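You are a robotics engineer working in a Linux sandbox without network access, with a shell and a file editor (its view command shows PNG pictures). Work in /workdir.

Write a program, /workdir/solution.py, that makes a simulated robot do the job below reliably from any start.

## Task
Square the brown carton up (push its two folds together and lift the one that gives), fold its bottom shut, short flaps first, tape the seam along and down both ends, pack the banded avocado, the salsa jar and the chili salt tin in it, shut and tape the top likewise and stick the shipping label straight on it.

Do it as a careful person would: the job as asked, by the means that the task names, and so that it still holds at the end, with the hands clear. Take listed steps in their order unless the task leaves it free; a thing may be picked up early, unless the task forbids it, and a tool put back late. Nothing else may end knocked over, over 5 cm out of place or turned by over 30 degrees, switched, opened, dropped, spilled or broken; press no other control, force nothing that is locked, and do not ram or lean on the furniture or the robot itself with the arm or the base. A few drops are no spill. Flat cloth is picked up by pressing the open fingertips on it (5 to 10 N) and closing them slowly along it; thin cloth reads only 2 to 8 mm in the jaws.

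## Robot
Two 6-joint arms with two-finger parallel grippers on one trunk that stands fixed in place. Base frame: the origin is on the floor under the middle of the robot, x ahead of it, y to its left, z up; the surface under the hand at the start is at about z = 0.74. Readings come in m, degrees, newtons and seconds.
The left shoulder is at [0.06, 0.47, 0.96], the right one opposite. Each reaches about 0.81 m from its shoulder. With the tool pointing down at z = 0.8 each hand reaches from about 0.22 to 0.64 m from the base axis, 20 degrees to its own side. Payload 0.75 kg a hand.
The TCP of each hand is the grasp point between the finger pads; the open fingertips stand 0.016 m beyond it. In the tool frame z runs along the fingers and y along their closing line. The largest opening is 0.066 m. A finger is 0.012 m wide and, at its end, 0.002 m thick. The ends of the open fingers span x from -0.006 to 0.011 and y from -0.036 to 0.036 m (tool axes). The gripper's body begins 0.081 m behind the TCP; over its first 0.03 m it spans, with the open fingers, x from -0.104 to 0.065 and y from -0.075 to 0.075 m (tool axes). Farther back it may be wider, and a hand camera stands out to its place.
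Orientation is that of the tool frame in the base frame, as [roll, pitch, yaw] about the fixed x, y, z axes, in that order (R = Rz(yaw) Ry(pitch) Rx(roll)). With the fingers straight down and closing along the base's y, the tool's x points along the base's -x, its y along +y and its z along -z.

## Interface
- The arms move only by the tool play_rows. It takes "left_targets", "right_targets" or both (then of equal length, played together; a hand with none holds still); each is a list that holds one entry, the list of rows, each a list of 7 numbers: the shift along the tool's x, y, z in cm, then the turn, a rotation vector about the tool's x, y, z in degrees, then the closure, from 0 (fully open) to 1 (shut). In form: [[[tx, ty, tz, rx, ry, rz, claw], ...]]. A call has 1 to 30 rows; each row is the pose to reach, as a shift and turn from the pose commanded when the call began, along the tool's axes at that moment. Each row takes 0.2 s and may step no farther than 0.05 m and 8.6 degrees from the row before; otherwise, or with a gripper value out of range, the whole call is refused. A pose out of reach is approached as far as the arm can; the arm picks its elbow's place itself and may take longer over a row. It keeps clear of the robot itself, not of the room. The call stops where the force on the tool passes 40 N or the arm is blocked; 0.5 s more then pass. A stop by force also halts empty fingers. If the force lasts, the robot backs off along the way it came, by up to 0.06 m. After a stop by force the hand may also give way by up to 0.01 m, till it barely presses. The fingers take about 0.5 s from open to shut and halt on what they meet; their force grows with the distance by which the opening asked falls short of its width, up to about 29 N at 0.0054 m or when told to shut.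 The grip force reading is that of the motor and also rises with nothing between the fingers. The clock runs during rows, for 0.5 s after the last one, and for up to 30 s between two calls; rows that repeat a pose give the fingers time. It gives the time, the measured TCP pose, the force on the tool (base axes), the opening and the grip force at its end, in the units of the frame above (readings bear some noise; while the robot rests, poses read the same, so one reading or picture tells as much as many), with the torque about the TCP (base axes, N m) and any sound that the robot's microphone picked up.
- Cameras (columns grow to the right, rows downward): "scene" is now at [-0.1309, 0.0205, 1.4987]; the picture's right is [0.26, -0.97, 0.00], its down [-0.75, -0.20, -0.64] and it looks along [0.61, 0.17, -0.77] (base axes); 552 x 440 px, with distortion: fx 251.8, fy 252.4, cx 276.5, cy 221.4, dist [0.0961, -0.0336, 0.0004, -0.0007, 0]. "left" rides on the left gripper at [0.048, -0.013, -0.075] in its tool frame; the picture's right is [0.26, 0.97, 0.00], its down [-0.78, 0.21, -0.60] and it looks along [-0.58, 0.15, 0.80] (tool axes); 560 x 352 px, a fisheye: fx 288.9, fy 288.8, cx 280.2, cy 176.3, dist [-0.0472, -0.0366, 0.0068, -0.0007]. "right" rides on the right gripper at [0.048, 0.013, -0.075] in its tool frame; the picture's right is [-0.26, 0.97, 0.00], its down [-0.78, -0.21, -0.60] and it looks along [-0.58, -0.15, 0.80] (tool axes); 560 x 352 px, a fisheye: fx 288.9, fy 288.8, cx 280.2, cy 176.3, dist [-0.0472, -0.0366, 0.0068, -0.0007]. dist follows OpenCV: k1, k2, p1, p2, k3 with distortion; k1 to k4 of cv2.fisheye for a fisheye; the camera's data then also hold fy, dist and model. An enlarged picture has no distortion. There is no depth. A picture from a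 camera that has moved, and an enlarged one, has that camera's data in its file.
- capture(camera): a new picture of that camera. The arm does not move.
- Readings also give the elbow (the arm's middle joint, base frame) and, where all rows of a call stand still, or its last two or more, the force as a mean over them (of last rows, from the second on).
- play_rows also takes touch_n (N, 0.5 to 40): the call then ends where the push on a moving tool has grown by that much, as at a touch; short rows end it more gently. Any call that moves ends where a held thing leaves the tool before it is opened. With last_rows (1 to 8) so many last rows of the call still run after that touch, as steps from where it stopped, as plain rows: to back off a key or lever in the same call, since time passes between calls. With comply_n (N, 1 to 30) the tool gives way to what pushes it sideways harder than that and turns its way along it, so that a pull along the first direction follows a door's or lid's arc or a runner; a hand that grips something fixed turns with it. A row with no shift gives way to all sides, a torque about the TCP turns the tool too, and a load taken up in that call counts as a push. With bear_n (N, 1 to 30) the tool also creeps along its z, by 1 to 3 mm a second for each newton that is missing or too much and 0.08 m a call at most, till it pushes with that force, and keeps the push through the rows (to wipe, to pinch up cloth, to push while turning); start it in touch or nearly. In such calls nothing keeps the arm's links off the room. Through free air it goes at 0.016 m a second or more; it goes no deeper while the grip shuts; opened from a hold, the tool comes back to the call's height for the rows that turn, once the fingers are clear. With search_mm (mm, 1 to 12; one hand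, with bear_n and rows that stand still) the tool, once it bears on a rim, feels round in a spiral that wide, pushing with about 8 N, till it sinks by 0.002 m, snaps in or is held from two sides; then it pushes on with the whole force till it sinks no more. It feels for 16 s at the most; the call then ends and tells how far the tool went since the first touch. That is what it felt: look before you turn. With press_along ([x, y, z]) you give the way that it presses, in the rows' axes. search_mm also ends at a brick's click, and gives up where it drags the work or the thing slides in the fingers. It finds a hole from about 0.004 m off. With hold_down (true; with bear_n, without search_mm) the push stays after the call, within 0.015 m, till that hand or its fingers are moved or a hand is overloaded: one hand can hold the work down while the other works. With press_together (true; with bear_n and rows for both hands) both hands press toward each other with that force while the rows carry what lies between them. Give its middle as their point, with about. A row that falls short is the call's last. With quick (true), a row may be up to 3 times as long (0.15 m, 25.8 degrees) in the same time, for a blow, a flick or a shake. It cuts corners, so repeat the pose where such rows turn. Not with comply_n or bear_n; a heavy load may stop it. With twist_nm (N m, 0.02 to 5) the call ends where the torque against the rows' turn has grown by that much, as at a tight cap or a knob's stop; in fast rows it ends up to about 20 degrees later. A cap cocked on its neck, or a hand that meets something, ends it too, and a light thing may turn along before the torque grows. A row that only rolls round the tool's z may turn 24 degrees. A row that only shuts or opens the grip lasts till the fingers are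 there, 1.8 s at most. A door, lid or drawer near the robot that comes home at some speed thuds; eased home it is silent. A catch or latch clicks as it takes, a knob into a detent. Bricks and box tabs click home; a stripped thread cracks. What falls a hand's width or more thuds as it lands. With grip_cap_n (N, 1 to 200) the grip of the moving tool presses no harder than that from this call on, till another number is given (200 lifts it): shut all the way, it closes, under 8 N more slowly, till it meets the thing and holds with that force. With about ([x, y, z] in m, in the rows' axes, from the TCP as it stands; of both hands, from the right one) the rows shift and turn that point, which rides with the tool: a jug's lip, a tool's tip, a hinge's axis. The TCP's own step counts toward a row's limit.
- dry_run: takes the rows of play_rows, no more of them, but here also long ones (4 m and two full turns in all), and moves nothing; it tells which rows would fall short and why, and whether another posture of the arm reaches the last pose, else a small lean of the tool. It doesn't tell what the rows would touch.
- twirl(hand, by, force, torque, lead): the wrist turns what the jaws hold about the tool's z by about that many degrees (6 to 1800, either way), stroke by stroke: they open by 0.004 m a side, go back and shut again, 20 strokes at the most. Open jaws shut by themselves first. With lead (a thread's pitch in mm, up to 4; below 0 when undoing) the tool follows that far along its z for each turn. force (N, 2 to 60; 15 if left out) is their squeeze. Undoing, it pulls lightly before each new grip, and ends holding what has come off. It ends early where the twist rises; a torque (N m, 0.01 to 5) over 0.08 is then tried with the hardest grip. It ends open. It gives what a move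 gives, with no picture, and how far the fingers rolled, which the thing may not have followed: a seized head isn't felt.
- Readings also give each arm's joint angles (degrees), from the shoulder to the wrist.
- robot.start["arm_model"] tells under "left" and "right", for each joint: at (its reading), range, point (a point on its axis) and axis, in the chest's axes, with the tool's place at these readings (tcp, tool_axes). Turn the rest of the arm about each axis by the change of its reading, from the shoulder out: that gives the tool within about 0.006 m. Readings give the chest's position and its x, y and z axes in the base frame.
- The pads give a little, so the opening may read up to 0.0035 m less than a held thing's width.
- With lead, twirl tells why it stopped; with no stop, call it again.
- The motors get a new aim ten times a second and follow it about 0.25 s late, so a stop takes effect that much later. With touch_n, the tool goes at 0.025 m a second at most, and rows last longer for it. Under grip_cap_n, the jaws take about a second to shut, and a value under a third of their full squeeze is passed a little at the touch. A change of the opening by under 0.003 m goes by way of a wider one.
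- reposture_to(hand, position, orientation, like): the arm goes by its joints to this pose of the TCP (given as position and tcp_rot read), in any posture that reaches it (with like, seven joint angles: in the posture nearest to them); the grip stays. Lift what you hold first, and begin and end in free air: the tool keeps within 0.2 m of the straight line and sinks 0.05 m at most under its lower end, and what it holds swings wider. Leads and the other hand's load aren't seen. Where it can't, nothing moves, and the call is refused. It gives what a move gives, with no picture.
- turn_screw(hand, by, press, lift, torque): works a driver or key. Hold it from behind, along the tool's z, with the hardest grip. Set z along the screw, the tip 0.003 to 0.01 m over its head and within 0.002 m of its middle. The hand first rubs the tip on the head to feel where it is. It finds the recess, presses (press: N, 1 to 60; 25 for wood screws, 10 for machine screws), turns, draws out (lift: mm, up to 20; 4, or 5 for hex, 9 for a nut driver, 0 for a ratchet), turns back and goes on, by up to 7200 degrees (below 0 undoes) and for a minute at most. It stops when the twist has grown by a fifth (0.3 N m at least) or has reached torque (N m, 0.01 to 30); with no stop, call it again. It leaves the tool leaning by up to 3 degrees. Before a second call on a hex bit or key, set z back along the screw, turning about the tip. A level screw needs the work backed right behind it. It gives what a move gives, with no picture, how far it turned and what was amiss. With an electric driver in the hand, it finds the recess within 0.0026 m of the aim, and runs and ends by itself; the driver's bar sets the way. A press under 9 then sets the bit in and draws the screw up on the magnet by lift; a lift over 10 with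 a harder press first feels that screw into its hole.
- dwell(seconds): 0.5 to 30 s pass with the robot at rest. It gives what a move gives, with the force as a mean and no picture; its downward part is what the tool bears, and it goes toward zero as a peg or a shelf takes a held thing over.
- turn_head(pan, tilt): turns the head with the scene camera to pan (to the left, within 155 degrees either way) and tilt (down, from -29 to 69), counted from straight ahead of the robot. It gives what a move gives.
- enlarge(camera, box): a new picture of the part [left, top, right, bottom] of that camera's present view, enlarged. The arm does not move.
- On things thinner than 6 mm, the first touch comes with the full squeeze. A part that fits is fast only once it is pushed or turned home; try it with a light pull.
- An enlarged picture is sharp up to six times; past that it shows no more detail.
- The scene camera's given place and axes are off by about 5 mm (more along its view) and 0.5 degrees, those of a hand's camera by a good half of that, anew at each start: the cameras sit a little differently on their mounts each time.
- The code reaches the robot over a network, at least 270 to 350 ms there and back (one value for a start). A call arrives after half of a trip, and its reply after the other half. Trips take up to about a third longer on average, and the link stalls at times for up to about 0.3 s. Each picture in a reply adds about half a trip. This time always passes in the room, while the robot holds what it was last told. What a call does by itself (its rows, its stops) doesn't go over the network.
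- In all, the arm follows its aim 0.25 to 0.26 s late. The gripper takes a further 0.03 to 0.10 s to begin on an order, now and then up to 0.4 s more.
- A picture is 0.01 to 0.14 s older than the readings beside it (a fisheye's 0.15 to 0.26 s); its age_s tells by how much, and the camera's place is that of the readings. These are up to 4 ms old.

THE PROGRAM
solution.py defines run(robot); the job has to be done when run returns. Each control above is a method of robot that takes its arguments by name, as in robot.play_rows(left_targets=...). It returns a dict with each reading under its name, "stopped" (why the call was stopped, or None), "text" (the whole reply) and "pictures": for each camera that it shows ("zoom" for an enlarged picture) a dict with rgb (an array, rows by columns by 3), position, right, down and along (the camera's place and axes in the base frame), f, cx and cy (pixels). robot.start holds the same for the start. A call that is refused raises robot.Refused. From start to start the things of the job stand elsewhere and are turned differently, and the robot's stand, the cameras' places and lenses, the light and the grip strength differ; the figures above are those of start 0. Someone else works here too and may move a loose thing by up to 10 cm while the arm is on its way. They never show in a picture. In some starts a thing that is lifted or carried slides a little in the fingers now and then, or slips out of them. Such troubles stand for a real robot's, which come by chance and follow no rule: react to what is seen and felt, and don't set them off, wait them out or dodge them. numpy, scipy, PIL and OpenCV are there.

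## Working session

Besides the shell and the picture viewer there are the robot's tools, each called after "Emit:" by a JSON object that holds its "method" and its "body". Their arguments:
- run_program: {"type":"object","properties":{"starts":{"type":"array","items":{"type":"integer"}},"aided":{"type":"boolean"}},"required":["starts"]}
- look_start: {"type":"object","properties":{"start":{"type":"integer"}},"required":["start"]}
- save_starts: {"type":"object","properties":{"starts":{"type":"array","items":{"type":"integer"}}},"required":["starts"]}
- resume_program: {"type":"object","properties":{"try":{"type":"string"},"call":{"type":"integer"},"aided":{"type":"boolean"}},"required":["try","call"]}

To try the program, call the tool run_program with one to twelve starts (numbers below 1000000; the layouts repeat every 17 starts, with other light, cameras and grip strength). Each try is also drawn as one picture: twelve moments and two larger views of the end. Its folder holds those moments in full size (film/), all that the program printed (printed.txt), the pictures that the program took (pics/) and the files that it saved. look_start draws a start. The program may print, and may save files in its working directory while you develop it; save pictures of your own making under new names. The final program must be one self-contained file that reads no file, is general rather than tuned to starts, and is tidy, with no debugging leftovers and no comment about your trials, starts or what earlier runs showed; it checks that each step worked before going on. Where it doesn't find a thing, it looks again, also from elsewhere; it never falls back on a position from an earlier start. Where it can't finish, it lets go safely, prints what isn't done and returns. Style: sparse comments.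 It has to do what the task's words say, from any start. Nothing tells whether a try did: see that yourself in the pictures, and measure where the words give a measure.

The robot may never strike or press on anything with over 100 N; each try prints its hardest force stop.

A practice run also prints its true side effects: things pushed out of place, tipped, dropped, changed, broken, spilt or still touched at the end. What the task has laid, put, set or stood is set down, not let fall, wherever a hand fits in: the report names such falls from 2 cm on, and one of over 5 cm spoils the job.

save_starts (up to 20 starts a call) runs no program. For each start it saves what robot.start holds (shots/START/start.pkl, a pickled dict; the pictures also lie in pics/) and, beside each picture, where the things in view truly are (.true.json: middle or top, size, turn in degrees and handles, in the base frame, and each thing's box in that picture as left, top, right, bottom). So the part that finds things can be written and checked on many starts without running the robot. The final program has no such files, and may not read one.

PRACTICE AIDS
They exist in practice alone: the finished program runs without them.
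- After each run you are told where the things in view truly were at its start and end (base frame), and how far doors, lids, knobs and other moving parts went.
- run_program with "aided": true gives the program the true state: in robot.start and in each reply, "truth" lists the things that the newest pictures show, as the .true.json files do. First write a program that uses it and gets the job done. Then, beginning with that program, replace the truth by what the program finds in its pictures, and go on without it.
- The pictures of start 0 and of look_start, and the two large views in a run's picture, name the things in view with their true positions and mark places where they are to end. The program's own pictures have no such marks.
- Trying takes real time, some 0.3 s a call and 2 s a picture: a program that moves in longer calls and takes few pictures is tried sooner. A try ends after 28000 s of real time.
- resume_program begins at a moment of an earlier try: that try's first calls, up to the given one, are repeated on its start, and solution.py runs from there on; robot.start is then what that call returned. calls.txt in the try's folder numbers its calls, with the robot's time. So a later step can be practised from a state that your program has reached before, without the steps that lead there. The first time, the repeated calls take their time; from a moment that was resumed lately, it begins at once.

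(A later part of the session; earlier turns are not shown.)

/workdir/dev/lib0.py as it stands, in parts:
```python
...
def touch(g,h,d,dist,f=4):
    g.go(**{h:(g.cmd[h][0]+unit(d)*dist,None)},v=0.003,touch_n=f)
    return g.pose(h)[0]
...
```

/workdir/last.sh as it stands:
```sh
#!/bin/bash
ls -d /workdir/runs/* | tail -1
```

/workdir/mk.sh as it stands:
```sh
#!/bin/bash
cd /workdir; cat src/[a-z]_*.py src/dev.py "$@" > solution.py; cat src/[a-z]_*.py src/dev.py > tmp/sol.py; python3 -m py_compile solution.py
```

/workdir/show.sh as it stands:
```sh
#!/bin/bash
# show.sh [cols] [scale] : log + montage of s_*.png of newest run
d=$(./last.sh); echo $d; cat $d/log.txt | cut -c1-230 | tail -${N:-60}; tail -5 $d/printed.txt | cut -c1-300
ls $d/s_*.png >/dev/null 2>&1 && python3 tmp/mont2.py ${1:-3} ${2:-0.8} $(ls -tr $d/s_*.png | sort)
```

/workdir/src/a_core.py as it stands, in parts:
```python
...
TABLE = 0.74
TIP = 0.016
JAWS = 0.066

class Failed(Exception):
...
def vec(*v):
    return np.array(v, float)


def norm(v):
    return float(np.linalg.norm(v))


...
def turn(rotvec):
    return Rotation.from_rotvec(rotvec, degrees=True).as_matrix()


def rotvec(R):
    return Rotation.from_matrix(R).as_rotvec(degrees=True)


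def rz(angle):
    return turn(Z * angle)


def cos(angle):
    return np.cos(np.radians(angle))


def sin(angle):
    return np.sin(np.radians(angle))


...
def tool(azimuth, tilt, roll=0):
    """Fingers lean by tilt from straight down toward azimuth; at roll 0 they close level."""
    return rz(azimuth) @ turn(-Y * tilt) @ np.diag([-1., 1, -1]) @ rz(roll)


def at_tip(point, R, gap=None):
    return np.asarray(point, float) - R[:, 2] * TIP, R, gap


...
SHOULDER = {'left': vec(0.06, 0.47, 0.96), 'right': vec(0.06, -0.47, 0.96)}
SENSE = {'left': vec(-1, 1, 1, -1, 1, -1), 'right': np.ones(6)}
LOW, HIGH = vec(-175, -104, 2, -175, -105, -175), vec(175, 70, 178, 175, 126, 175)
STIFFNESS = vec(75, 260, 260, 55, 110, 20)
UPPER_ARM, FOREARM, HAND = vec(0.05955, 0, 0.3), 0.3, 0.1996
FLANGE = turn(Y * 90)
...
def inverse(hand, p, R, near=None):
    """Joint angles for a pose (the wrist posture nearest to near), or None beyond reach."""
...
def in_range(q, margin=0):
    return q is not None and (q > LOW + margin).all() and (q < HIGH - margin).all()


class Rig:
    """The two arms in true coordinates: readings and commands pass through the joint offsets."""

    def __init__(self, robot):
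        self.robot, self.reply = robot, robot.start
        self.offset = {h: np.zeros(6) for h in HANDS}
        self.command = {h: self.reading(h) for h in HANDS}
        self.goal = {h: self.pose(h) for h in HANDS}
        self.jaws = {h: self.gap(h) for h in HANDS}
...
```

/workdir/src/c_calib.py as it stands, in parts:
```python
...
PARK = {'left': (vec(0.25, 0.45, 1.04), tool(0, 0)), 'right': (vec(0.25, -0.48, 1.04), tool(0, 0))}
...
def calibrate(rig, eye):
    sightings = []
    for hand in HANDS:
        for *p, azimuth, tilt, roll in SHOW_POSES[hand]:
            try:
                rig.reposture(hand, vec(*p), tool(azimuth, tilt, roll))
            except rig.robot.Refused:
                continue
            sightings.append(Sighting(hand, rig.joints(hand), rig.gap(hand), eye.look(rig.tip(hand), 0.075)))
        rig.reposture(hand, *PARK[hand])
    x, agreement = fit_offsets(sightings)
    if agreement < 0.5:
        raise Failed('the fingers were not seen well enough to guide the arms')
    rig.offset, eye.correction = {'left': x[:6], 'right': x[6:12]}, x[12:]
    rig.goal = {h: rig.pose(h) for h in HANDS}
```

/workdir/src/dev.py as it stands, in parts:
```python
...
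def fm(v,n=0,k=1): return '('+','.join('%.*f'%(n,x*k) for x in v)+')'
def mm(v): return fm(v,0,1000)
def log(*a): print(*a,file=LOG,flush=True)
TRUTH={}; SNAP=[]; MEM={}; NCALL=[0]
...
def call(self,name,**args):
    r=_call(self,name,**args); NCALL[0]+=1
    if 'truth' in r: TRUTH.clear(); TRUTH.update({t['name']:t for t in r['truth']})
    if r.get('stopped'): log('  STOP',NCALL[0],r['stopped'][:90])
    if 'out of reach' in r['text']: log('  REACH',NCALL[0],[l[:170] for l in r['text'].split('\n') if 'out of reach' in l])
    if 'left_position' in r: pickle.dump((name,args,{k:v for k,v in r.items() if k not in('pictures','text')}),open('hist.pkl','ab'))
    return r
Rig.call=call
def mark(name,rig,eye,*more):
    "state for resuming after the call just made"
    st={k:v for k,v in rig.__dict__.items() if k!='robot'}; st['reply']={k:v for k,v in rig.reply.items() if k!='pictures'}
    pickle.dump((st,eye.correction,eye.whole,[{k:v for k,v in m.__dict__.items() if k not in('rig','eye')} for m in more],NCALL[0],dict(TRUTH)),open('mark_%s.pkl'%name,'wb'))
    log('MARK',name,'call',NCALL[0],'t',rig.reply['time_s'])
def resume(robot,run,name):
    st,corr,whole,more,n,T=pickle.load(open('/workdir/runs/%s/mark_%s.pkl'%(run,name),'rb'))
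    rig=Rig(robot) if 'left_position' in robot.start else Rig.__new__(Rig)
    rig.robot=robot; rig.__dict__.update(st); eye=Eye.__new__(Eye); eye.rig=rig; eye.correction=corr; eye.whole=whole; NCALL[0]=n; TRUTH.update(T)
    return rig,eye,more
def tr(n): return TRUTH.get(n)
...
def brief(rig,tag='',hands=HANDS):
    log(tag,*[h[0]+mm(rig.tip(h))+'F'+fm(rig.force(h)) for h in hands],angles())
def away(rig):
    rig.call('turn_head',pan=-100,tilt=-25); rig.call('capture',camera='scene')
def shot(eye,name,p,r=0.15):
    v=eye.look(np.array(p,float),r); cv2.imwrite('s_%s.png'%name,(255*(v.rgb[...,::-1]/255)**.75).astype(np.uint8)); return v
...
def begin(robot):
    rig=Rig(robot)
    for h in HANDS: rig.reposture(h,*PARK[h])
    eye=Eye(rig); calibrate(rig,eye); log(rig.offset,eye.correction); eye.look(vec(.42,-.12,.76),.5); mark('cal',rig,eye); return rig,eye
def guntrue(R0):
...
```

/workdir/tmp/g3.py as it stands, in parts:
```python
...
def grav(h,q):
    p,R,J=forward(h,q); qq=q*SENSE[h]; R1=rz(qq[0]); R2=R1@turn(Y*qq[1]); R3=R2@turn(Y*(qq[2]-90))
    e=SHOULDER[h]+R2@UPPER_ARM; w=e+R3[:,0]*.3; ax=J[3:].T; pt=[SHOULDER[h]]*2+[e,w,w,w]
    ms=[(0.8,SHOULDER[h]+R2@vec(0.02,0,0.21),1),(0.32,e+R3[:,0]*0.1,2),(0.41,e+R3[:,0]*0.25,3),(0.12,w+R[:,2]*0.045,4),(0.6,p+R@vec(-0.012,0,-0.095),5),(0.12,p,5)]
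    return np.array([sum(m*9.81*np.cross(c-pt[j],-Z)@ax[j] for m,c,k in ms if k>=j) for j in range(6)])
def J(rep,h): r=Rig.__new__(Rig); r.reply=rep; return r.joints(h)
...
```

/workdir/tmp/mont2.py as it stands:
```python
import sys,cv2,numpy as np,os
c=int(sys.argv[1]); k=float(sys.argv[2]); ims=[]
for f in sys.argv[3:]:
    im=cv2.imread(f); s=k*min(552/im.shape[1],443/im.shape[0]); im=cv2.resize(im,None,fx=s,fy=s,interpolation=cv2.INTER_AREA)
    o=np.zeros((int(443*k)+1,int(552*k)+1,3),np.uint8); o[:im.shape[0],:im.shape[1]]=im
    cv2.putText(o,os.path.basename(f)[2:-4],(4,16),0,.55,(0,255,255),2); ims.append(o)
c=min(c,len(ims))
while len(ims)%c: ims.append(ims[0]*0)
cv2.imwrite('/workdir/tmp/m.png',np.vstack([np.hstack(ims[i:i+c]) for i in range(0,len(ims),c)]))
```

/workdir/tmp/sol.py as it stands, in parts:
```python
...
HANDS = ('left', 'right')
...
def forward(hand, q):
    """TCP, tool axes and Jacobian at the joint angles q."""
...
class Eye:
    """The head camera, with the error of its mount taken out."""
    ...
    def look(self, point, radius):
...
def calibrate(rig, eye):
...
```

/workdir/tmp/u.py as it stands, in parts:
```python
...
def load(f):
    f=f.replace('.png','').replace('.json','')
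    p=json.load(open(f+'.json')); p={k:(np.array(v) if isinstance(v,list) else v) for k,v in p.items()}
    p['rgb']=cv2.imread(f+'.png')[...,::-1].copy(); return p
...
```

```bash
cd /workdir; cat > tmp/s1.py <<'E'
import os,sys; os.environ['OFFLINE']='1'; sys.path.insert(0,'tmp')
from g3 import *
from g2h import hist
for runs in (('023_start4','024_start4'),('023_start11',)):
  for hand in HANDS:
    rows=[]
    for r in runs:
        prev=None
        for n,a,rep in hist(r):
            q=J(rep,hand)
            if n=='reposture_to' and a['hand']==hand and not rep['stopped'] and prev is not None and a['position'][1]>-.6:
                qc=np.delete(np.array(a['like']),2); tau=forward(hand,q)[2].T@np.r_[rep[hand+'_contact_force'],rep[hand+'_torque']]
                rows.append((q-qc,grav(hand,q),np.sign(qc-prev),tau))
            prev=q
    E,G,S,T=map(np.array,zip(*rows)); print(runs[0],hand,len(E))
    for j in range(6):
        A=np.c_[G[:,j],T[:,j]]; c=np.linalg.lstsq(A,np.radians(E[:,j]),rcond=None)[0]
        A2=np.c_[G[:,j],S[:,j]]; c2=np.linalg.lstsq(A2,E[:,j],rcond=None)[0]
        print('  j%d K=%.0f sag deg/Nm %.3f (frac %.2f) res %.2f | sag %.3f fric deg %.2f res %.2f | tau_f %.2f g %.1f'%(j+1,1/c[1],np.degrees(c[0]),c[0]/c[1],np.degrees(np.std(A@c-np.radians(E[:,j]))),*c2,np.std(A2@c2-E[:,j]),np.median(abs(T[:,j])),abs(G[:,j]).max()))
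E
cat > tmp/g2h.py <<'E'
import pickle
def hist(r):
    f=open('runs/%s/hist.pkl'%r,'rb'); o=[]
    while 1:
        try: o.append(pickle.load(f))
        except EOFError: return o
E
python3 tmp/s1.py
```

```text
023_start4 left 18
  j1 K=-853 sag deg/Nm 0.000 (frac -0.00) res 0.15 | sag 0.000 fric deg -0.03 res 0.19 | tau_f 1.34 g 0.0
  j2 K=141 sag deg/Nm 0.085 (frac 0.21) res 0.51 | sag 0.138 fric deg -0.86 res 0.21 | tau_f 0.72 g 9.9
  j3 K=221 sag deg/Nm 0.117 (frac 0.45) res 0.27 | sag 0.130 fric deg -0.52 res 0.14 | tau_f 1.83 g 4.3
  j4 K=-872 sag deg/Nm 0.576 (frac -8.77) res 0.24 | sag 0.464 fric deg -0.14 res 0.21 | tau_f 0.44 g 0.6
  j5 K=3415 sag deg/Nm 0.432 (frac 25.74) res 0.25 | sag 0.260 fric deg -0.23 res 0.16 | tau_f 1.77 g 0.7
  j6 K=19 sag deg/Nm 2.985 (frac 0.97) res 0.32 | sag 1.779 fric deg -0.26 res 0.25 | tau_f 0.05 g 0.1
023_start4 right 18
  j1 K=-1636 sag deg/Nm 0.000 (frac -0.00) res 0.18 | sag 0.000 fric deg -0.06 res 0.18 | tau_f 0.85 g 0.0
  j2 K=153 sag deg/Nm 0.097 (frac 0.26) res 0.45 | sag 0.130 fric deg -0.67 res 0.19 | tau_f 0.75 g 9.8
  j3 K=241 sag deg/Nm 0.092 (frac 0.39) res 0.24 | sag 0.104 fric deg -0.50 res 0.15 | tau_f 1.70 g 4.1
  j4 K=1765 sag deg/Nm 0.785 (frac 24.18) res 0.28 | sag 0.611 fric deg -0.24 res 0.17 | tau_f 0.45 g 0.8
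  j5 K=6460 sag deg/Nm 0.225 (frac 25.32) res 0.30 | sag 0.164 fric deg -0.26 res 0.17 | tau_f 1.40 g 0.7
  j6 K=-211 sag deg/Nm 2.043 (frac -7.54) res 0.22 | sag 1.700 fric deg -0.09 res 0.21 | tau_f 0.02 g 0.1
023_start11 left 9
  j1 K=-931 sag deg/Nm 0.000 (frac -0.00) res 0.18 | sag 0.000 fric deg 0.01 res 0.21 | tau_f 1.44 g 0.0
  j2 K=155 sag deg/Nm 0.091 (frac 0.25) res 0.46 | sag 0.132 fric deg -0.75 res 0.22 | tau_f 0.70 g 9.9
  j3 K=251 sag deg/Nm 0.120 (frac 0.53) res 0.31 | sag 0.129 fric deg -0.53 res 0.15 | tau_f 1.83 g 4.3
  j4 K=-299 sag deg/Nm 0.735 (frac -3.83) res 0.30 | sag 0.491 fric deg -0.27 res 0.18 | tau_f 0.35 g 0.6
  j5 K=1454 sag deg/Nm 0.514 (frac 13.05) res 0.13 | sag 0.416 fric deg -0.10 res 0.13 | tau_f 1.61 g 0.7
  j6 K=103 sag deg/Nm -1.722 (frac -3.09) res 0.27 | sag -2.057 fric deg -0.11 res 0.24 | tau_f 0.03 g 0.1
023_start11 right 7
  j1 K=-1831 sag deg/Nm 0.000 (frac -0.00) res 0.12 | sag 0.000 fric deg -0.06 res 0.12 | tau_f 0.67 g 0.0
  j2 K=118 sag deg/Nm 0.097 (frac 0.20) res 0.36 | sag 0.119 fric deg -0.68 res 0.11 | tau_f 0.98 g 9.8
  j3 K=175 sag deg/Nm 0.140 (frac 0.43) res 0.25 | sag 0.114 fric deg -0.49 res 0.15 | tau_f 1.26 g 4.1
  j4 K=-630 sag deg/Nm 0.781 (frac -8.59) res 0.33 | sag 0.599 fric deg -0.30 res 0.19 | tau_f 0.35 g 0.8
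  j5 K=-1179 sag deg/Nm 0.534 (frac -10.98) res 0.23 | sag 0.499 fric deg -0.24 res 0.12 | tau_f 1.39 g 0.7
  j6 K=-19 sag deg/Nm 3.628 (frac -1.22) res 0.30 | sag 3.305 fric deg -0.20 res 0.23 | tau_f 0.04 g 0.1
```

```bash
cd /workdir; python3 - <<'E'
s=open('src/a_core.py').read()
s=s.replace("TIP = 0.016\n","TIP = np.array([0.0038, 0, 0.0163])\n")
s=s.replace("""def at_tip(point, R, gap=None):
    return np.asarray(point, float) - R[:, 2] * TIP, R, gap
""","""def at_tip(point, R, gap=None, push=None):
    return np.asarray(point, float) - R @ TIP, R, gap, push
""")
s=s.replace("STIFFNESS = vec(75, 260, 260, 55, 110, 20)\n","STIFFNESS, FRICTION = vec(75, 260, 260, 55, 110, 20), vec(0.05, 0.7, 0.5, 0.2, 0.2, 0.15)\n")
a=s.index("class Rig:")
s=s[:a]+'''def sag_torque(hand, q):
    """Joint torques of that part of the arm's weight which its motors leave uncompensated."""
    p, R, J = forward(hand, q)
    waist, wrist = rz(q[0] * SENSE[hand][0]), p - R[:, 2] * HAND
    elbow = SHOULDER[hand] + waist @ turn(Y * q[1]) @ UPPER_ARM
    pivots = np.array([SHOULDER[hand]] * 2 + [elbow] + [wrist] * 3)
    masses = ((0.46, 0.6 * elbow + 0.4 * SHOULDER[hand], 2), (0.42, 0.62 * wrist + 0.38 * elbow, 3),
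              (0.48, wrist + R[:, 2] * 0.11, 6))
    return sum(9.81 * m * (np.cross(c - pivots, Z) * J[3:].T).sum(1) * (np.arange(6) < n) for m, c, n in masses)


class Arm:
    """Where an arm is wanted (goal, jaws, push) and what its soft joints have to be told for that."""

    def __init__(self, hand):
        self.hand, self.offset, self.drag, self.trim = hand, np.zeros(6), np.zeros(6), np.zeros(6)
        self.push, self.load, self.lever = np.zeros(3), (0, np.zeros(3)), TIP
        self.goal = self.command = self.jaws = self.q = self.aim = None

    def told(self, q, push):
        p, R, J = forward(self.hand, q)
        weight = Z * 9.81 * self.load[0]
        wrench = np.r_[push + weight, np.cross(R @ self.lever, push) + np.cross(R @ self.load[1], weight)]
        aim = q + np.degrees((J.T @ wrench + sag_torque(self.hand, q)) / STIFFNESS) + self.trim
        if self.aim is not None:
            self.drag = np.clip(self.drag + 12 * (aim - self.aim), -FRICTION, FRICTION)
        self.q, self.aim = q, aim
        return aim + self.drag - self.offset


class Rig:
    """The two arms in true coordinates."""

    def __init__(self, robot):
        self.robot, self.reply = robot, robot.start
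        self.arms = {h: Arm(h) for h in HANDS}
        for h, arm in self.arms.items():
            self.adopt(h)
            arm.jaws = self.gap(h)

    def call(self, name, **args):
        reply = getattr(self.robot, name)(**args)
        if 'left_position' in reply:
            self.reply = reply
        return reply

    def reading(self, hand):
        R = Rotation.from_euler('xyz', self.reply[hand + '_tcp_rot'], degrees=True).as_matrix()
        return np.array(self.reply[hand + '_position']), R

    def joints(self, hand):
        coarse = np.delete(np.array(self.reply[hand + '_joint angles'], float), 2)
        p, R, J = forward(hand, coarse)
        seen_p, seen_R = self.reading(hand)
        error = np.r_[seen_p - p, np.radians(rotvec(seen_R @ R.T)) * 0.05]
        J = J * vec(1, 1, 1, 0.05, 0.05, 0.05)[:, None]
        return coarse + np.degrees(np.linalg.solve(J.T @ J + 1e-2 * np.eye(6), J.T @ error))

    def pose(self, hand):
        return forward(hand, self.joints(hand) + self.arms[hand].offset)[:2]

    def tip(self, hand):
        p, R = self.pose(hand)
        return p + R @ TIP

    def goal(self, hand):
        return self.arms[hand].goal

    def force(self, hand):
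        return np.array(self.reply[hand + '_contact_force'])

    def gap(self, hand):
        return self.reply[hand + '_finger_gap']

    def adopt(self, hand):
        """After a stop the robot holds the measured pose as its command."""
        arm = self.arms[hand]
        arm.command, arm.goal, arm.push = self.reading(hand), self.pose(hand), np.zeros(3)
        arm.q, arm.aim, arm.drag = self.joints(hand) + arm.offset, None, np.zeros(6)

    def reposture(self, hand, p, R, like=None):
        arm, q = self.arms[hand], inverse(hand, p, R, like)
        if not in_range(q):
            raise Failed(f'the {hand} hand cannot reach {np.round(p, 2)}')
        arm.trim, arm.push = np.zeros(6), np.zeros(3)
        q = arm.told(q, arm.push)
        arm.command, arm.goal = forward(hand, q)[:2], (np.array(p, float), R)
        angles = Rotation.from_matrix(arm.command[1]).as_euler('xyz', degrees=True)
        if self.call('reposture_to', hand=hand, position=arm.command[0].tolist(), orientation=angles.tolist(),
                     like=np.insert(q, 2, 0).tolist())['stopped']:
            self.adopt(hand)
            raise Failed(f'the {hand} arm was stopped on its way')

    def play(self, rows, **options):
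        """Plays rows of (TCP, axes, jaw gap, push) per hand; tells whether all of them ran."""
        for h in rows:
            for p, R, *_ in rows[h]:
                if inverse(h, p, R) is None:
                    raise Failed(f'the {h} hand cannot reach {np.round(p, 2)}')
        for first in range(0, len(next(iter(rows.values()))), 30):
            args = {}
            for h in rows:
                arm, targets = self.arms[h], []
                p0, R0 = arm.command
                for p, R, arm.jaws, arm.push in rows[h][first:first + 30]:
                    arm.goal = p, R
                    arm.command = p, R = forward(h, arm.told(inverse(h, p, R, arm.q), arm.push))[:2]
                    targets.append([*(R0.T @ (p - p0) * 100).tolist(), *rotvec(R0.T @ R).tolist(),
                                    float(np.clip(1 - arm.jaws / JAWS, 0, 1))])
                args[h + '_targets'] = [targets]
            reply = self.call('play_rows', **args, **options)
            if reply['stopped'] or 'out of reach' in reply['text']:
                for h in rows:
                    self.adopt(h)
                return False
        return True

    def move(self, step=0.025, swing=6, rows=1, **args):
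        """Straight moves through waypoints (TCP, axes, gap, push) per hand; None keeps a part as it is."""
        ways = {h: args.pop(h) for h in HANDS if h in args}
        ways = {h: w if isinstance(w, list) else [w] for h, w in ways.items()}
        now = {h: (*self.goal(h), self.arms[h].jaws, self.arms[h].push) for h in ways}
        path = {h: [] for h in ways}
        for k in range(max(map(len, ways.values()))):
            then, n = {}, rows
            for h, way in ways.items():
                given = (*(way[k] if k < len(way) else ()), None, None, None, None)
                then[h] = [old if new is None else new for old, new in zip(now[h], given)]
                n = max(n, np.ceil(norm(then[h][0] - now[h][0]) / step), np.ceil(norm(then[h][3] - now[h][3]) / 5),
                        np.ceil(norm(rotvec(now[h][1].T @ then[h][1])) / swing))
            for h in ways:
                (p0, R0, g0, f0), (p1, R1, g1, f1) = now[h], then[h]
                for t in np.arange(1, n + 1) / n:
                    path[h].append((p0 + t * (p1 - p0), R0 @ turn(t * rotvec(R0.T @ R1)),
                                    g0 + t * (g1 - g0), f0 + t * (f1 - f0)))
            now = then
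        return self.play(path, **args)

    def shift(self, hand, by, **options):
        return self.move(**{hand: (self.goal(hand)[0] + by,)}, **options)

    def settle(self, *hands, tolerance=0.0015):
        """Trims the commands until hands that are in free air stand at their goals."""
        for _ in range(3):
            off = [h for h in hands if norm(self.goal(h)[0] - self.pose(h)[0]) > tolerance]
            for h in off:
                arm = self.arms[h]
                arm.trim += 0.8 * (arm.q - self.joints(h) - arm.offset)
            if not off or not self.move(**{h: () for h in off}):
                break

    def bear(self, hand, force, way=-Z, rows=8, **options):
        """Creeps along way until the hand presses with that force; the goal becomes the place of the touch."""
        arm = self.arms[hand]
        self.move(**{hand: ()}, rows=rows, bear_n=force, press_along=(arm.command[1].T @ way).tolist(), **options)
        p = arm.goal[0] + way * ((self.pose(hand)[0] - arm.goal[0]) @ way)
        arm.goal, arm.push = (p, arm.goal[1]), way * force
        told = forward(hand, arm.told(inverse(hand, *arm.goal, arm.q), arm.push))[0]
        arm.command = arm.command[0] + way * ((told - arm.command[0]) @ way), arm.command[1]
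'''
open('src/a_core.py','w').write(s)
s=open('src/c_calib.py').read()
s=s.replace("""    rig.offset, eye.correction = {'left': x[:6], 'right': x[6:12]}, x[12:]
    rig.goal = {h: rig.pose(h) for h in HANDS}
""","""    rig.arms['left'].offset, rig.arms['right'].offset, eye.correction = np.split(x, 3)
    for hand in HANDS:
        rig.move(**{hand: PARK[hand]})
""")
open('src/c_calib.py','w').write(s)
s=open('src/dev.py').read()
s=s.replace("log(rig.offset,eye.correction)","log([a.offset.round(1) for a in rig.arms.values()],eye.correction)")
s=s.replace("""st['reply']={k:v for k,v in rig.reply.items() if k!='pictures'}""","""st['reply']={k:v for k,v in rig.reply.items() if k!='pictures'}; st['arms']={h:dict(a.__dict__) for h,a in rig.arms.items()}""")
s=s.replace("""    rig=Rig(robot) if 'left_position' in robot.start else Rig.__new__(Rig)
    rig.robot=robot; rig.__dict__.update(st);""","""    rig=Rig.__new__(Rig); A={h:Arm(h) for h in HANDS}
    for h in HANDS: A[h].__dict__.update(st['arms'][h])
    rig.robot=robot; rig.__dict__.update(st); rig.arms=A;""")
s=s.replace("""*[h[0]+mm(rig.tip(h))+'F'+fm(rig.force(h)) for h in hands]""","""*[h[0]+mm(rig.tip(h))+'e'+mm(rig.pose(h)[0]-rig.goal(h)[0])+'F'+fm(rig.force(h)) for h in hands]""")
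open('src/dev.py','w').write(s)
E
cat > dev/t.py <<'E'
def run(robot):
    rig,eye=begin(robot)
    C=tr('brown carton'); c=vec(*C['centre'][:2],TABLE); yaw=C['yaw']; u=rz(yaw)[:,0]
    RL,RR=tool(yaw,38,-90),tool(yaw+180,35,90); a,b=c-0.1*u,c+0.24*u
    rig.reposture('left',*at_tip(a-.02*u+Z*.12,RL)[:2]); rig.reposture('right',*at_tip(b+.02*u+Z*.12,RR)[:2]); brief(rig,'re')
    rig.move(left=at_tip(a-.015*u+Z*.04,RL,.0035),right=at_tip(b+.018*u+Z*.04,RR,.011)); brief(rig,'hi')
    rig.move(left=at_tip(a-.015*u+Z*.012,RL),right=at_tip(b+.018*u+Z*.014,RR),step=.01); brief(rig,'lo')
    rig.settle(*HANDS); brief(rig,'set')
    rig.bear('right',3); rig.bear('left',20,hold_down=True); brief(rig,'down')
    P=rig.goal('right')[0]
    rig.move(right=(P-u*.022,None,None,-Z*3),step=.005); brief(rig,'in')
    rig.move(right=(None,None,None,-Z*2-u*18),rows=5); brief(rig,'push')
    for k in range(2):
        p=rig.pose('right')[0]; P=P+u*((p-P)@u); rig.move(right=(P,None,None,-Z*2-u*22),rows=3); brief(rig,'push')
    rig.move(right=(P,None,None,-u*22),rows=2)
    for h in (.006,.012,.02):
        rig.move(right=(P+Z*h,None,None,-u*22+Z*3),step=.003); brief(rig,'lift')
    H=P-u*.14
    for w in (15,30,45,60,72,82):
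        r=u*cos(w)+Z*sin(w); t=-u*sin(w)+Z*cos(w)
        rig.move(right=(H+r*.14,None,None,-r*15+t*4),step=.008); brief(rig,w)
    shot(eye,'a',c+Z*.08,.25); mark('w82',rig,eye); pickle.dump((H,u),open('H.pkl','wb'))
    away(rig)
E
./mk.sh dev/t.py
```

```text
(no output)
```

Emit:
{"method": "run_program", "body": {"starts": [4], "aided": true}}

```text
start 4: the program ran to its end; ended at 99 s after 67 calls; force stops 0; side effects: gk carton is still touched; gk carton left is still touched; picture: runs/029_start4/film.png
truly, at the start (base frame, m): brown carton middle [0.421, -0.201, 0.742], turned -65.0 degrees; banded avocado middle [0.355, 0.155, 0.772], turned -94.0 degrees; brown carton inside top [0.38, -0.22, 0.813], turned -65.0 degrees; salsa jar middle [0.429, 0.202, 0.778], turned -94.0 degrees; chili salt tin middle [0.423, 0.112, 0.761], turned -94.0 degrees; shipping label middle [0.551, 0.036, 0.815], turned -82.0 degrees; goods tray middle [0.392, 0.16, 0.746], turned -94.0 degrees; brown carton left bottom flap middle [0.333, -0.209, 0.748], turned to 0.0 degrees (shut 90.0, open 0.0); brown carton front bottom flap middle [0.343, -0.238, 0.742], turned to 0.0 degrees (shut 90.0, open 0.0); brown carton left wall middle [0.408, -0.174, 0.748], turned to 2.0 degrees (shut 90.0, open 0.0); brown carton back bottom flap middle [0.401, -0.365, 0.751], turned to 0.0 degrees (shut 90.0, open 0.0); label feeder middle [0.576, 0.039, 0.777], turned -82.0 degrees; brown carton back wall middle [0.48, -0.328, 0.751], turned to 178.0 degrees (shut 90.0, open 0.0); brown carton left top flap middle [0.483, -0.14, 0.748], turned to 0.0 degrees (shut 90.0, open 0.0); brown carton front top flap middle [0.499, -0.165, 0.742], turned to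 0.0 degrees (shut 90.0, open 0.0); brown carton back top flap middle [0.558, -0.292, 0.751], turned to 0.0 degrees (shut 90.0, open 0.0)
truly, at the end (base frame, m): brown carton middle [0.419, -0.196, 0.742], turned -64.0 degrees; banded avocado middle [0.355, 0.155, 0.772], turned -94.0 degrees; brown carton inside top [0.379, -0.216, 0.814], turned -64.0 degrees; salsa jar middle [0.429, 0.202, 0.778], turned -94.0 degrees; chili salt tin middle [0.423, 0.112, 0.761], turned -94.0 degrees; shipping label middle [0.551, 0.036, 0.815], turned -82.0 degrees; brown carton left wall middle [0.406, -0.169, 0.749], turned to 2.0 degrees (shut 90.0, open 0.0); brown carton left top flap middle [0.481, -0.133, 0.749], turned to 0.0 degrees (shut 90.0, open 0.0); brown carton left bottom flap middle [0.332, -0.205, 0.749], turned to 0.0 degrees (shut 90.0, open 0.0); brown carton front top flap middle [0.497, -0.158, 0.742], turned to 0.1 degrees (shut 90.0, open 0.0); brown carton back wall middle [0.48, -0.322, 0.75], turned to 178.0 degrees (shut 90.0, open 0.0); brown carton front bottom flap middle [0.341, -0.233, 0.742], turned to 0.0 degrees (shut 90.0, open 0.0); brown carton back bottom flap middle [0.402, -0.359, 0.75], turned to 0.0 degrees (shut 90.0, open 0.0); brown carton back top flap middle [0.558, -0.285, 0.75], turned to 0.0 degrees (shut 90.0, open 0.0); red tape gun middle [0.436, -0.556, 0.769], turned 8.0 degrees; label feeder middle [0.576, 0.039, 0.777], turned -82.0 degrees
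truly, parts that move: brown carton left bottom flap turns from 90 (shut) to 0 (open) degrees: 0 at the start, 0 to 0 on the way, 0 at the end; brown carton front bottom flap turns from 90 (shut) to 0 (open) degrees: 0 at the start, 0 to 0 on the way, 0 at the end; brown carton left wall turns from 90 (shut) to 0 (open) degrees: 2 at the start, 2 to 4 on the way, 2 at the end; brown carton back bottom flap turns from 90 (shut) to 0 (open) degrees: 0 at the start, 0 to 0 on the way, 0 at the end; brown carton back wall turns from 90 (shut) to 0 (open) degrees: 178 at the start, 176 to 178 on the way, 178 at the end; brown carton left top flap turns from 90 (shut) to 0 (open) degrees: 0 at the start, 0 to 0 on the way, 0 at the end; brown carton front top flap turns from 90 (shut) to 0 (open) degrees: 0 at the start, 0 to 0.1 on the way, 0.1 at the end; brown carton back top flap turns from 90 (shut) to 0 (open) degrees: 0 at the start, 0 to 0 on the way, 0 at the end
```

```bash
cd /workdir; ./show.sh 1 1
```

```text
/workdir/runs/029_start4
[array([ 0.3,  0.2, -0.4, -0.8,  1.8, -0.5]), array([ 1.3,  0.3,  0.2, -3.7,  1. , -1.5])] [ 0.1065  0.2567  0.296  -0.0037 -0.0017 -0.0009]
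MARK cal call 41 t 55.2
re l(369,-94,861)e(-1,-2,1)F(-5,9,2) r(530,-436,860)e(-0,1,0)F(-14,2,0) C(421,-201,742) y-65 t0 w=2
hi l(373,-98,783)e(1,-2,3)F(-4,6,3) r(529,-435,780)e(-1,-0,0)F(3,-2,3) C(421,-201,742) y-65 t0 w=2
lo l(372,-98,755)e(-0,-1,3)F(-5,8,4) r(532,-435,755)e(1,0,2)F(-6,-0,3) C(421,-201,742) y-65 t0 w=2
set l(373,-94,748)e(1,3,-4)F(6,-7,-6) r(530,-435,753)e(0,0,-1)F(-0,0,3) C(421,-201,742) y-65 t0 w=2
down l(377,-102,744)e(4,-5,0)F(-10,16,22) r(528,-435,742)e(-2,-0,-0)F(-8,1,9) C(421,-201,742) y-65 t0 w=2
in l(377,-103,744)e(4,-6,0)F(-10,16,21) r(523,-430,742)e(2,-15,0)F(14,-4,-2) C(421,-201,742) y-65 t0 w=2
push l(377,-103,743)e(4,-5,-0)F(-12,21,23) r(518,-417,743)e(-3,-3,1)F(3,-17,9) C(418,-196,742) y-65 t0 w=2
  STOP 53 stopped in row 3 (right hand): the arm was blocked (hand on something outside); the comman
push l(377,-102,744)e(4,-5,0)F(-3,7,8) r(518,-419,743)e(0,0,0)F(3,-1,2) C(418,-196,742) y-65 t0 w=2
push l(377,-102,744)e(4,-5,-0)F(-4,8,6) r(522,-414,749)e(0,4,6)F(-2,-18,4) C(419,-195,742) y-64 t0 w=4
lift l(377,-102,744)e(4,-5,1)F(1,-1,1) r(524,-412,761)e(2,5,13)F(10,-2,-6) C(419,-196,742) y-64 t0 w=2
lift l(377,-102,744)e(4,-5,0)F(1,-2,0) r(521,-413,766)e(-1,5,11)F(14,-2,-5) C(419,-196,742) y-64 t0 w=2
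lift l(377,-102,744)e(4,-5,0)F(1,-2,1) r(521,-413,773)e(-1,4,11)F(13,-1,-7) C(419,-196,742) y-64 t0 w=2
15 l(377,-102,744)e(4,-5,0)F(1,-1,-0) r(521,-427,788)e(1,-14,10)F(15,-2,-5) C(419,-196,742) y-64 t0 w=2
30 l(377,-102,744)e(4,-5,0)F(1,-1,0) r(514,-419,817)e(-0,-18,5)F(12,-3,-5) C(419,-196,742) y-64 t0 w=2
45 l(377,-102,744)e(4,-5,0)F(2,-1,0) r(503,-402,841)e(-2,-22,0)F(14,-2,-3) C(419,-196,742) y-64 t0 w=2
60 l(377,-102,744)e(4,-5,0)F(1,-1,0) r(494,-384,859)e(1,-30,-4)F(14,-1,-3) C(419,-196,742) y-64 t0 w=2
72 l(377,-102,744)e(4,-5,0)F(-0,-1,-0) r(484,-367,866)e(3,-37,-8)F(13,-0,-3) C(419,-196,742) y-64 t0 w=2
82 l(377,-102,744)e(4,-5,0)F(0,-0,1) r(477,-354,870)e(6,-46,-10)F(13,-0,-4) C(419,-196,742) y-64 t0 w=2
MARK w82 call 65 t 95.3
```

```bash
cd /workdir; cat > tmp/h1.py <<'E'
import os,sys; os.environ['OFFLINE']='1'; sys.path.insert(0,'tmp')
from sol import *
from g2h import hist
cmd={}
for i,(n,a,rep) in enumerate(hist(sys.argv[1])):
    rig=Rig.__new__(Rig); rig.reply=rep
    if n=='reposture_to': cmd[a['hand']]=(vec(*a['position']),Rotation.from_euler('xyz',a['orientation'],degrees=True).as_matrix())
    if n=='play_rows':
        s=''
        for h in HANDS:
            if h+'_targets' in a:
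                r=vec(*a[h+'_targets'][0][-1]); p,R=cmd[h]; cmd[h]=(p+R@r[:3]/100,R@turn(r[3:6]))
            s+=' %s meas%s lead%s rot%s F%s'%(h[0],mm(rig.reading(h)[0]),mm(cmd[h][0]-rig.reading(h)[0]),fm(rotvec(cmd[h][1]@rig.reading(h)[1].T)),fm(rig.force(h)))
            if rep['stopped'] and h+'_targets' in a: cmd[h]=rig.reading(h)
        print(i,s,'STOP' if rep['stopped'] else '',[k for k in a if 'targets' not in k])
E
python3 tmp/h1.py runs/029_start4 2>&1 | tail -1; python3 tmp/h1.py 029_start4 | cut -c1-200
```

```text
FileNotFoundError: [Errno 2] No such file or directory: 'runs/runs/029_start4/hist.pkl'
21  l meas(252,449,1040) lead(1,0,2) rot(-0,-1,0) F(4,-0,4) r meas(250,-481,1042) lead(2,-0,6) rot(-0,-1,-0) F(2,0,-4)  []
22  l meas(253,449,1039) lead(1,0,2) rot(-0,-1,0) F(2,0,3) r meas(253,-473,1044) lead(3,1,7) rot(0,-2,-0) F(-1,0,-4)  []
25  l meas(377,-89,799) lead(3,-5,10) rot(-1,-1,-0) F(-4,6,3) r meas(547,-444,800) lead(2,2,3) rot(0,-0,-0) F(3,-2,3)  []
26  l meas(377,-88,772) lead(4,-6,9) rot(-1,-1,-0) F(-5,8,4) r meas(550,-443,776) lead(5,0,5) rot(0,-1,0) F(-6,-0,3)  []
27  l meas(376,-88,767) lead(5,-4,10) rot(-1,-1,-0) F(-6,11,3) r meas(549,-443,774) lead(2,-1,5) rot(-0,-0,0) F(-3,1,3)  []
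28  l meas(378,-86,767) lead(4,-5,22) rot(-2,-1,0) F(6,-10,-6) r meas(548,-443,774) lead(2,-1,5) rot(-0,-0,0) F(-3,-1,3)  []
29  l meas(378,-84,765) lead(3,-8,25) rot(-2,-1,-0) F(6,-7,-6) r meas(548,-443,774) lead(2,-1,5) rot(-0,-0,0) F(-0,0,3)  []
30  l meas(378,-84,765) lead(3,-7,25) rot(-2,-1,-0) F(5,-6,-7) r meas(546,-444,762) lead(4,-0,17) rot(-0,-1,0) F(-11,0,9)  ['bear_n', 'press_along']
31  l meas(382,-91,760) lead(-1,-0,30) rot(0,-0,-0) F(-10,16,22) r meas(547,-444,762) lead(4,-0,17) rot(-0,-1,0) F(-8,1,9)  ['bear_n', 'press_along', 'hold_down']
32  l meas(382,-92,760) lead(-2,0,30) rot(0,-0,-0) F(-10,16,21) r meas(541,-439,762) lead(1,16,25) rot(0,-1,1) F(14,-4,-2)  []
33  l meas(382,-92,760) lead(-1,-0,30) rot(0,-0,-0) F(-12,21,23) r meas(537,-426,763) lead(-14,61,14) rot(2,2,6) F(3,-17,9)  []
34  l meas(382,-92,760) lead(-1,-0,30) rot(0,-0,-0) F(-3,7,8) r meas(537,-428,762) lead(-13,75,17) rot(2,1,7) F(3,-1,2) STOP []
35  l meas(382,-91,760) lead(-1,-1,30) rot(0,-0,-0) F(-4,8,6) r meas(541,-423,768) lead(-15,67,-4) rot(2,2,6) F(-2,-18,4)  []
36  l meas(382,-92,761) lead(-1,-0,29) rot(0,-0,-0) F(1,-2,0) r meas(543,-423,774) lead(-11,68,4) rot(3,1,6) F(13,-2,-6)  []
37  l meas(382,-92,761) lead(-1,-0,29) rot(0,-0,-0) F(1,-1,1) r meas(542,-422,781) lead(-12,67,5) rot(2,1,6) F(10,-2,-6)  []
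38  l meas(382,-92,761) lead(-1,-0,29) rot(0,-0,-0) F(1,-2,0) r meas(540,-422,786) lead(-12,67,5) rot(2,2,6) F(14,-2,-5)  []
39  l meas(382,-92,761) lead(-1,-0,29) rot(0,-0,-0) F(1,-2,1) r meas(540,-422,793) lead(-13,67,5) rot(2,2,6) F(13,-1,-7)  []
40  l meas(382,-92,761) lead(-1,-0,29) rot(0,-0,-0) F(1,-1,-0) r meas(539,-436,808) lead(-10,63,3) rot(2,1,6) F(15,-2,-5)  []
41  l meas(382,-92,761) lead(-1,-0,29) rot(0,-0,-0) F(1,-1,0) r meas(532,-427,837) lead(-11,65,4) rot(2,2,6) F(12,-3,-5)  []
42  l meas(382,-91,761) lead(-1,-0,29) rot(0,-0,-0) F(2,-1,0) r meas(521,-410,862) lead(-11,63,5) rot(3,2,6) F(14,-2,-3)  []
43  l meas(382,-91,761) lead(-1,-0,29) rot(0,-0,-0) F(1,-1,0) r meas(511,-392,880) lead(-13,62,5) rot(2,2,6) F(14,-1,-3)  []
44  l meas(382,-91,761) lead(-1,-0,29) rot(0,-0,-0) F(-0,-1,-0) r meas(502,-374,888) lead(-14,60,7) rot(2,2,6) F(13,-0,-3)  []
45  l meas(382,-91,761) lead(-1,-0,29) rot(0,-0,-0) F(0,-0,1) r meas(495,-361,891) lead(-16,60,7) rot(2,2,6) F(13,-0,-4)  []
```

```bash
cd /workdir
cat tmp/lay.py | head -40; python3 tmp/lay.py
```

```text
import json,glob,cv2,numpy as np,sys
sys.path.insert(0,'dev')
from lib0 import Rz
S=330
def px(p): return (int((0.42-p[1])*S),int((0.86-p[0])*S))
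ims=[]
for s in range(17):
    T={}
    for f in glob.glob(f'shots/{s}/pics/*.true.json'):
        for t in json.load(open(f))['things']: T[t['name']]=t
    im=np.full((int(.72*S),int(1.2*S),3),255,np.uint8)
    def box(c,sz,yaw,col,off=(0,0)):
        R=Rz(yaw)[:2,:2]; P=[np.array(c[:2])+R@(np.array([a*sz[0]/2,b*sz[1]/2])+off) for a,b in((1,1),(1,-1),(-1,-1),(-1,1))]
        cv2.polylines(im,[np.array([px(p) for p in P])],True,col,1)
    for x in np.arange(.2,.85,.1): cv2.line(im,px((x,1)),px((x,-1)),(235,235,235))
    for y in np.arange(-.7,.45,.1): cv2.line(im,px((0,y)),px((1,y)),(235,235,235) if abs(y)>.01 else (190,190,190))
    for sy in(.47,-.47): cv2.circle(im,px((.06,sy)),int(.59*S),(200,230,200))
    for n,t in T.items():
        if n=='brown carton': box(t['centre'],(.34,.24),t['yaw'],(0,90,160),(.07,0)); box(t['centre'],(.14,.101),t['yaw'],(0,90,160),(-.03,0))
        elif 'carton' in n and 'size' not in t or 'inside' in n: continue
        elif 'gun' in n:
            R=Rz(t['yaw'])[:2,:2]; c=np.array(t['centre'][:2])
            cv2.circle(im,px(c+R@[.0335,.0075]),int(.055*S),(0,0,220)); cv2.circle(im,px(c+R@[.1415,-.0505]),int(.012*S),(0,0,0)); box(c,(.12,.022),t['yaw'],(0,0,220),(-.093,-.0175))
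        elif 'size' in t: box(t['centre'],t['size'],t['yaw'],(0,140,0) if 'avo' in n else (200,0,0) if 'jar' in n else (80,80,80))
    cv2.putText(im,str(s),(5,18),0,.6,(0,0,0)); cv2.rectangle(im,(0,0),(im.shape[1]-1,im.shape[0]-1),(0,0,0))
    ims.append(im)
while len(ims)%4: ims.append(ims[0]*0)
cv2.imwrite('tmp/lay.png',np.vstack([np.hstack(ims[i:i+4]) for i in range(0,len(ims),4)]))
print(T.keys())
dict_keys(['brown carton', 'banded avocado', 'brown carton inside', 'salsa jar', 'chili salt tin', 'shipping label', 'brown carton left wall', 'brown carton left bottom flap', 'goods tray', 'brown carton left top flap', 'brown carton front bottom flap', 'brown carton front top flap', 'brown carton back wall', 'label feeder', 'brown carton back bottom flap', 'brown carton back top flap'])
```

View /workdir/tmp/lay.png

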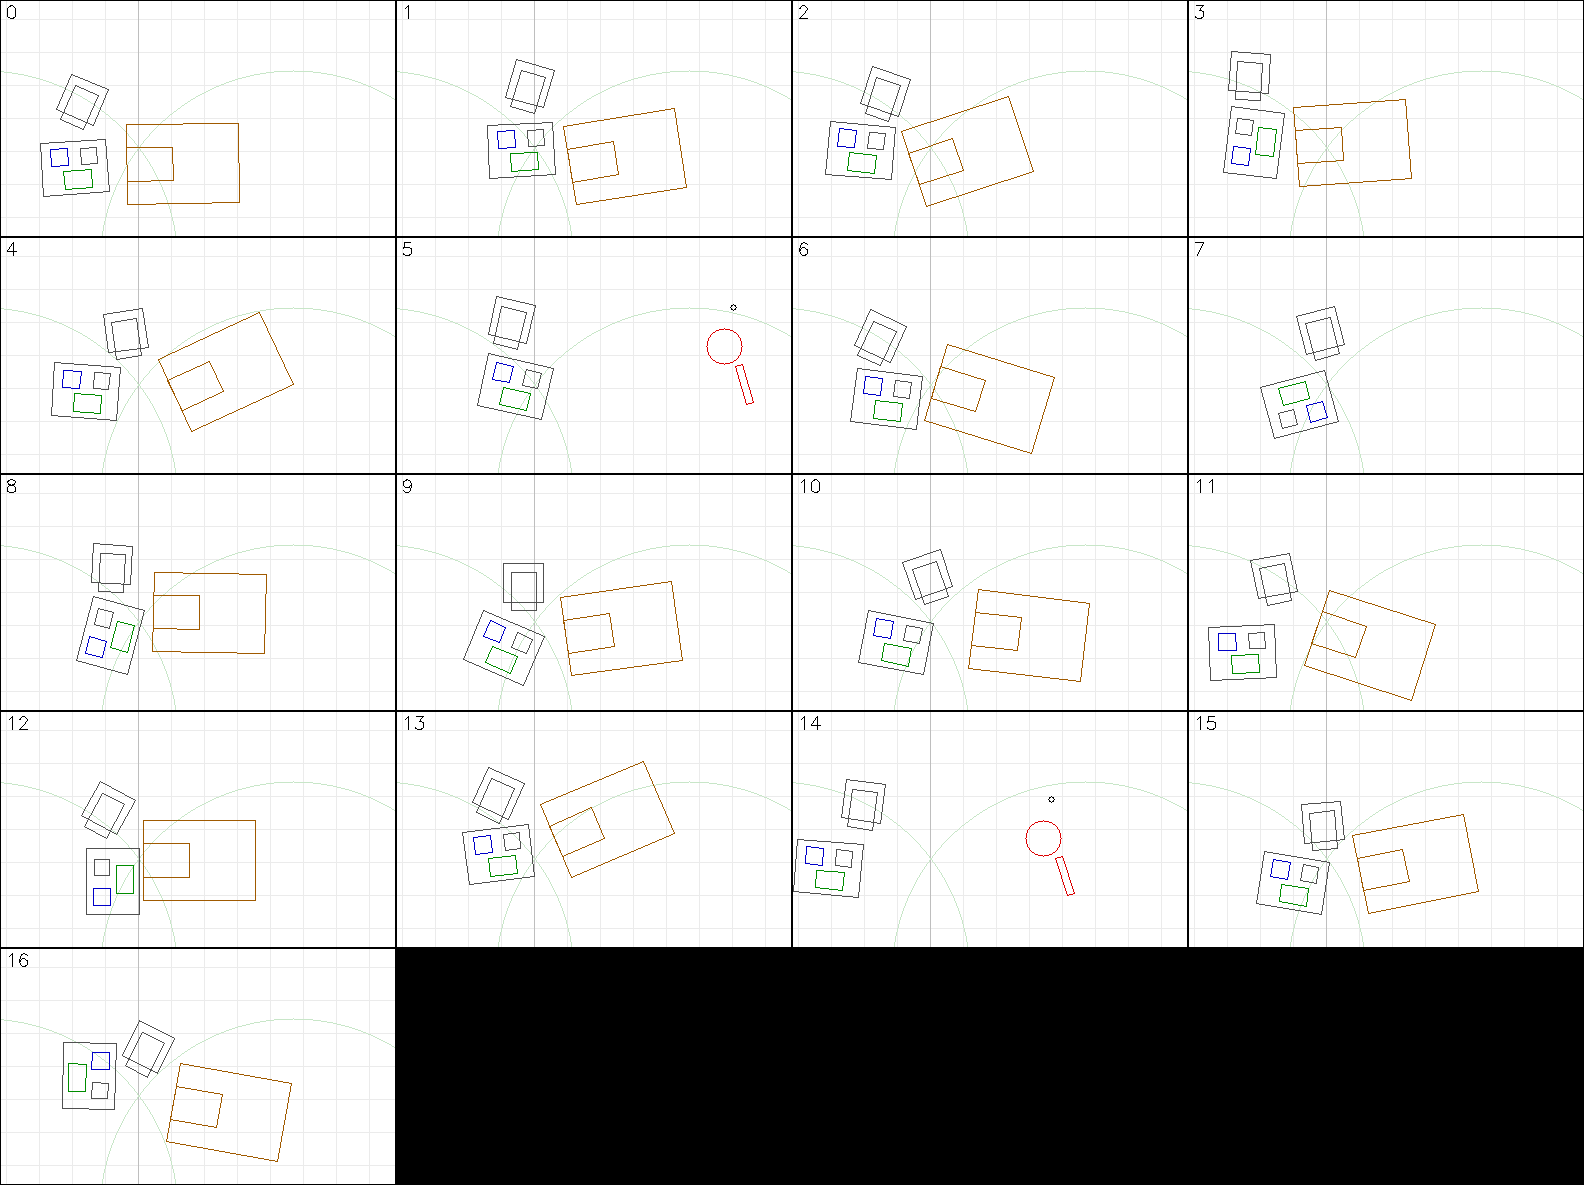

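```bash
cd /workdir; python3 - <<'E'
s=open('src/a_core.py').read()
s=s.replace("""            if reply['stopped'] or 'out of reach' in reply['text']:
                for h in rows:
                    self.adopt(h)
                return False
""","""            if reply['stopped'] or 'out of reach' in reply['text'] or 'now the measured' in reply['text']:
                for h in rows:
                    self.adopt(h)
                return False
""")
open('src/a_core.py','w').write(s)
s=open('src/dev.py').read()
s=s.replace("""    if r.get('stopped'): log('  STOP',NCALL[0],r['stopped'][:90])
    if 'out of reach' in r['text']: log('  REACH',NCALL[0],[l[:170] for l in r['text'].split('\\n') if 'out of reach' in l])
""","""    t=[l[:220] for l in r['text'].split('\\n') if l.strip() and not l.startswith(('left_','right_','time','chest','head','right joints','left joints')) and 'truth' not in l]
    if t and name not in('enlarge','capture'): log('   #%d'%NCALL[0],*t[:3])
""")
s=s.replace("if k not in('pictures','text')}),open('hist.pkl','ab'))","if k not in('pictures',)},{h:(a.q,a.aim,a.drag,a.trim,a.push,a.offset) for h,a in self.arms.items()}),open('hist.pkl','ab'))")
open('src/dev.py','w').write(s)
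E
cat > dev/t.py <<'E'
def run(robot):
    rig=Rig(robot)
    for h in HANDS: rig.reposture(h,*PARK[h])
    eye=Eye(rig); global fit_offsets
    f=fit_offsets; K=[]
    def ff(S):
        K.append([(s.hand,s.q,s.gap,s.view.data) for s in S]); x,a=f(S); log(x.round(3),a); return x,1
    fit_offsets=ff
    calibrate(rig,eye); V=[]; T={}
    for p,w in(((0.42,-0.15,0.76),0.5),((0.40,-0.2,0.74),0.24),((0.42,0.12,0.76),0.22),((0.43,-0.5,0.76),0.24)):
        V.append(eye.look(vec(*p),w).data); T.update(TRUTH)
    pickle.dump((K[0],T,V,eye.whole,eye.correction),open('D.pkl','wb')); TRUTH.update(T)
    mark('cal',rig,eye)
    rig.call('turn_head',pan=150,tilt=-28); rig.call('capture',camera='scene')
E
./mk.sh dev/t.py
```

```text
(no output)
```

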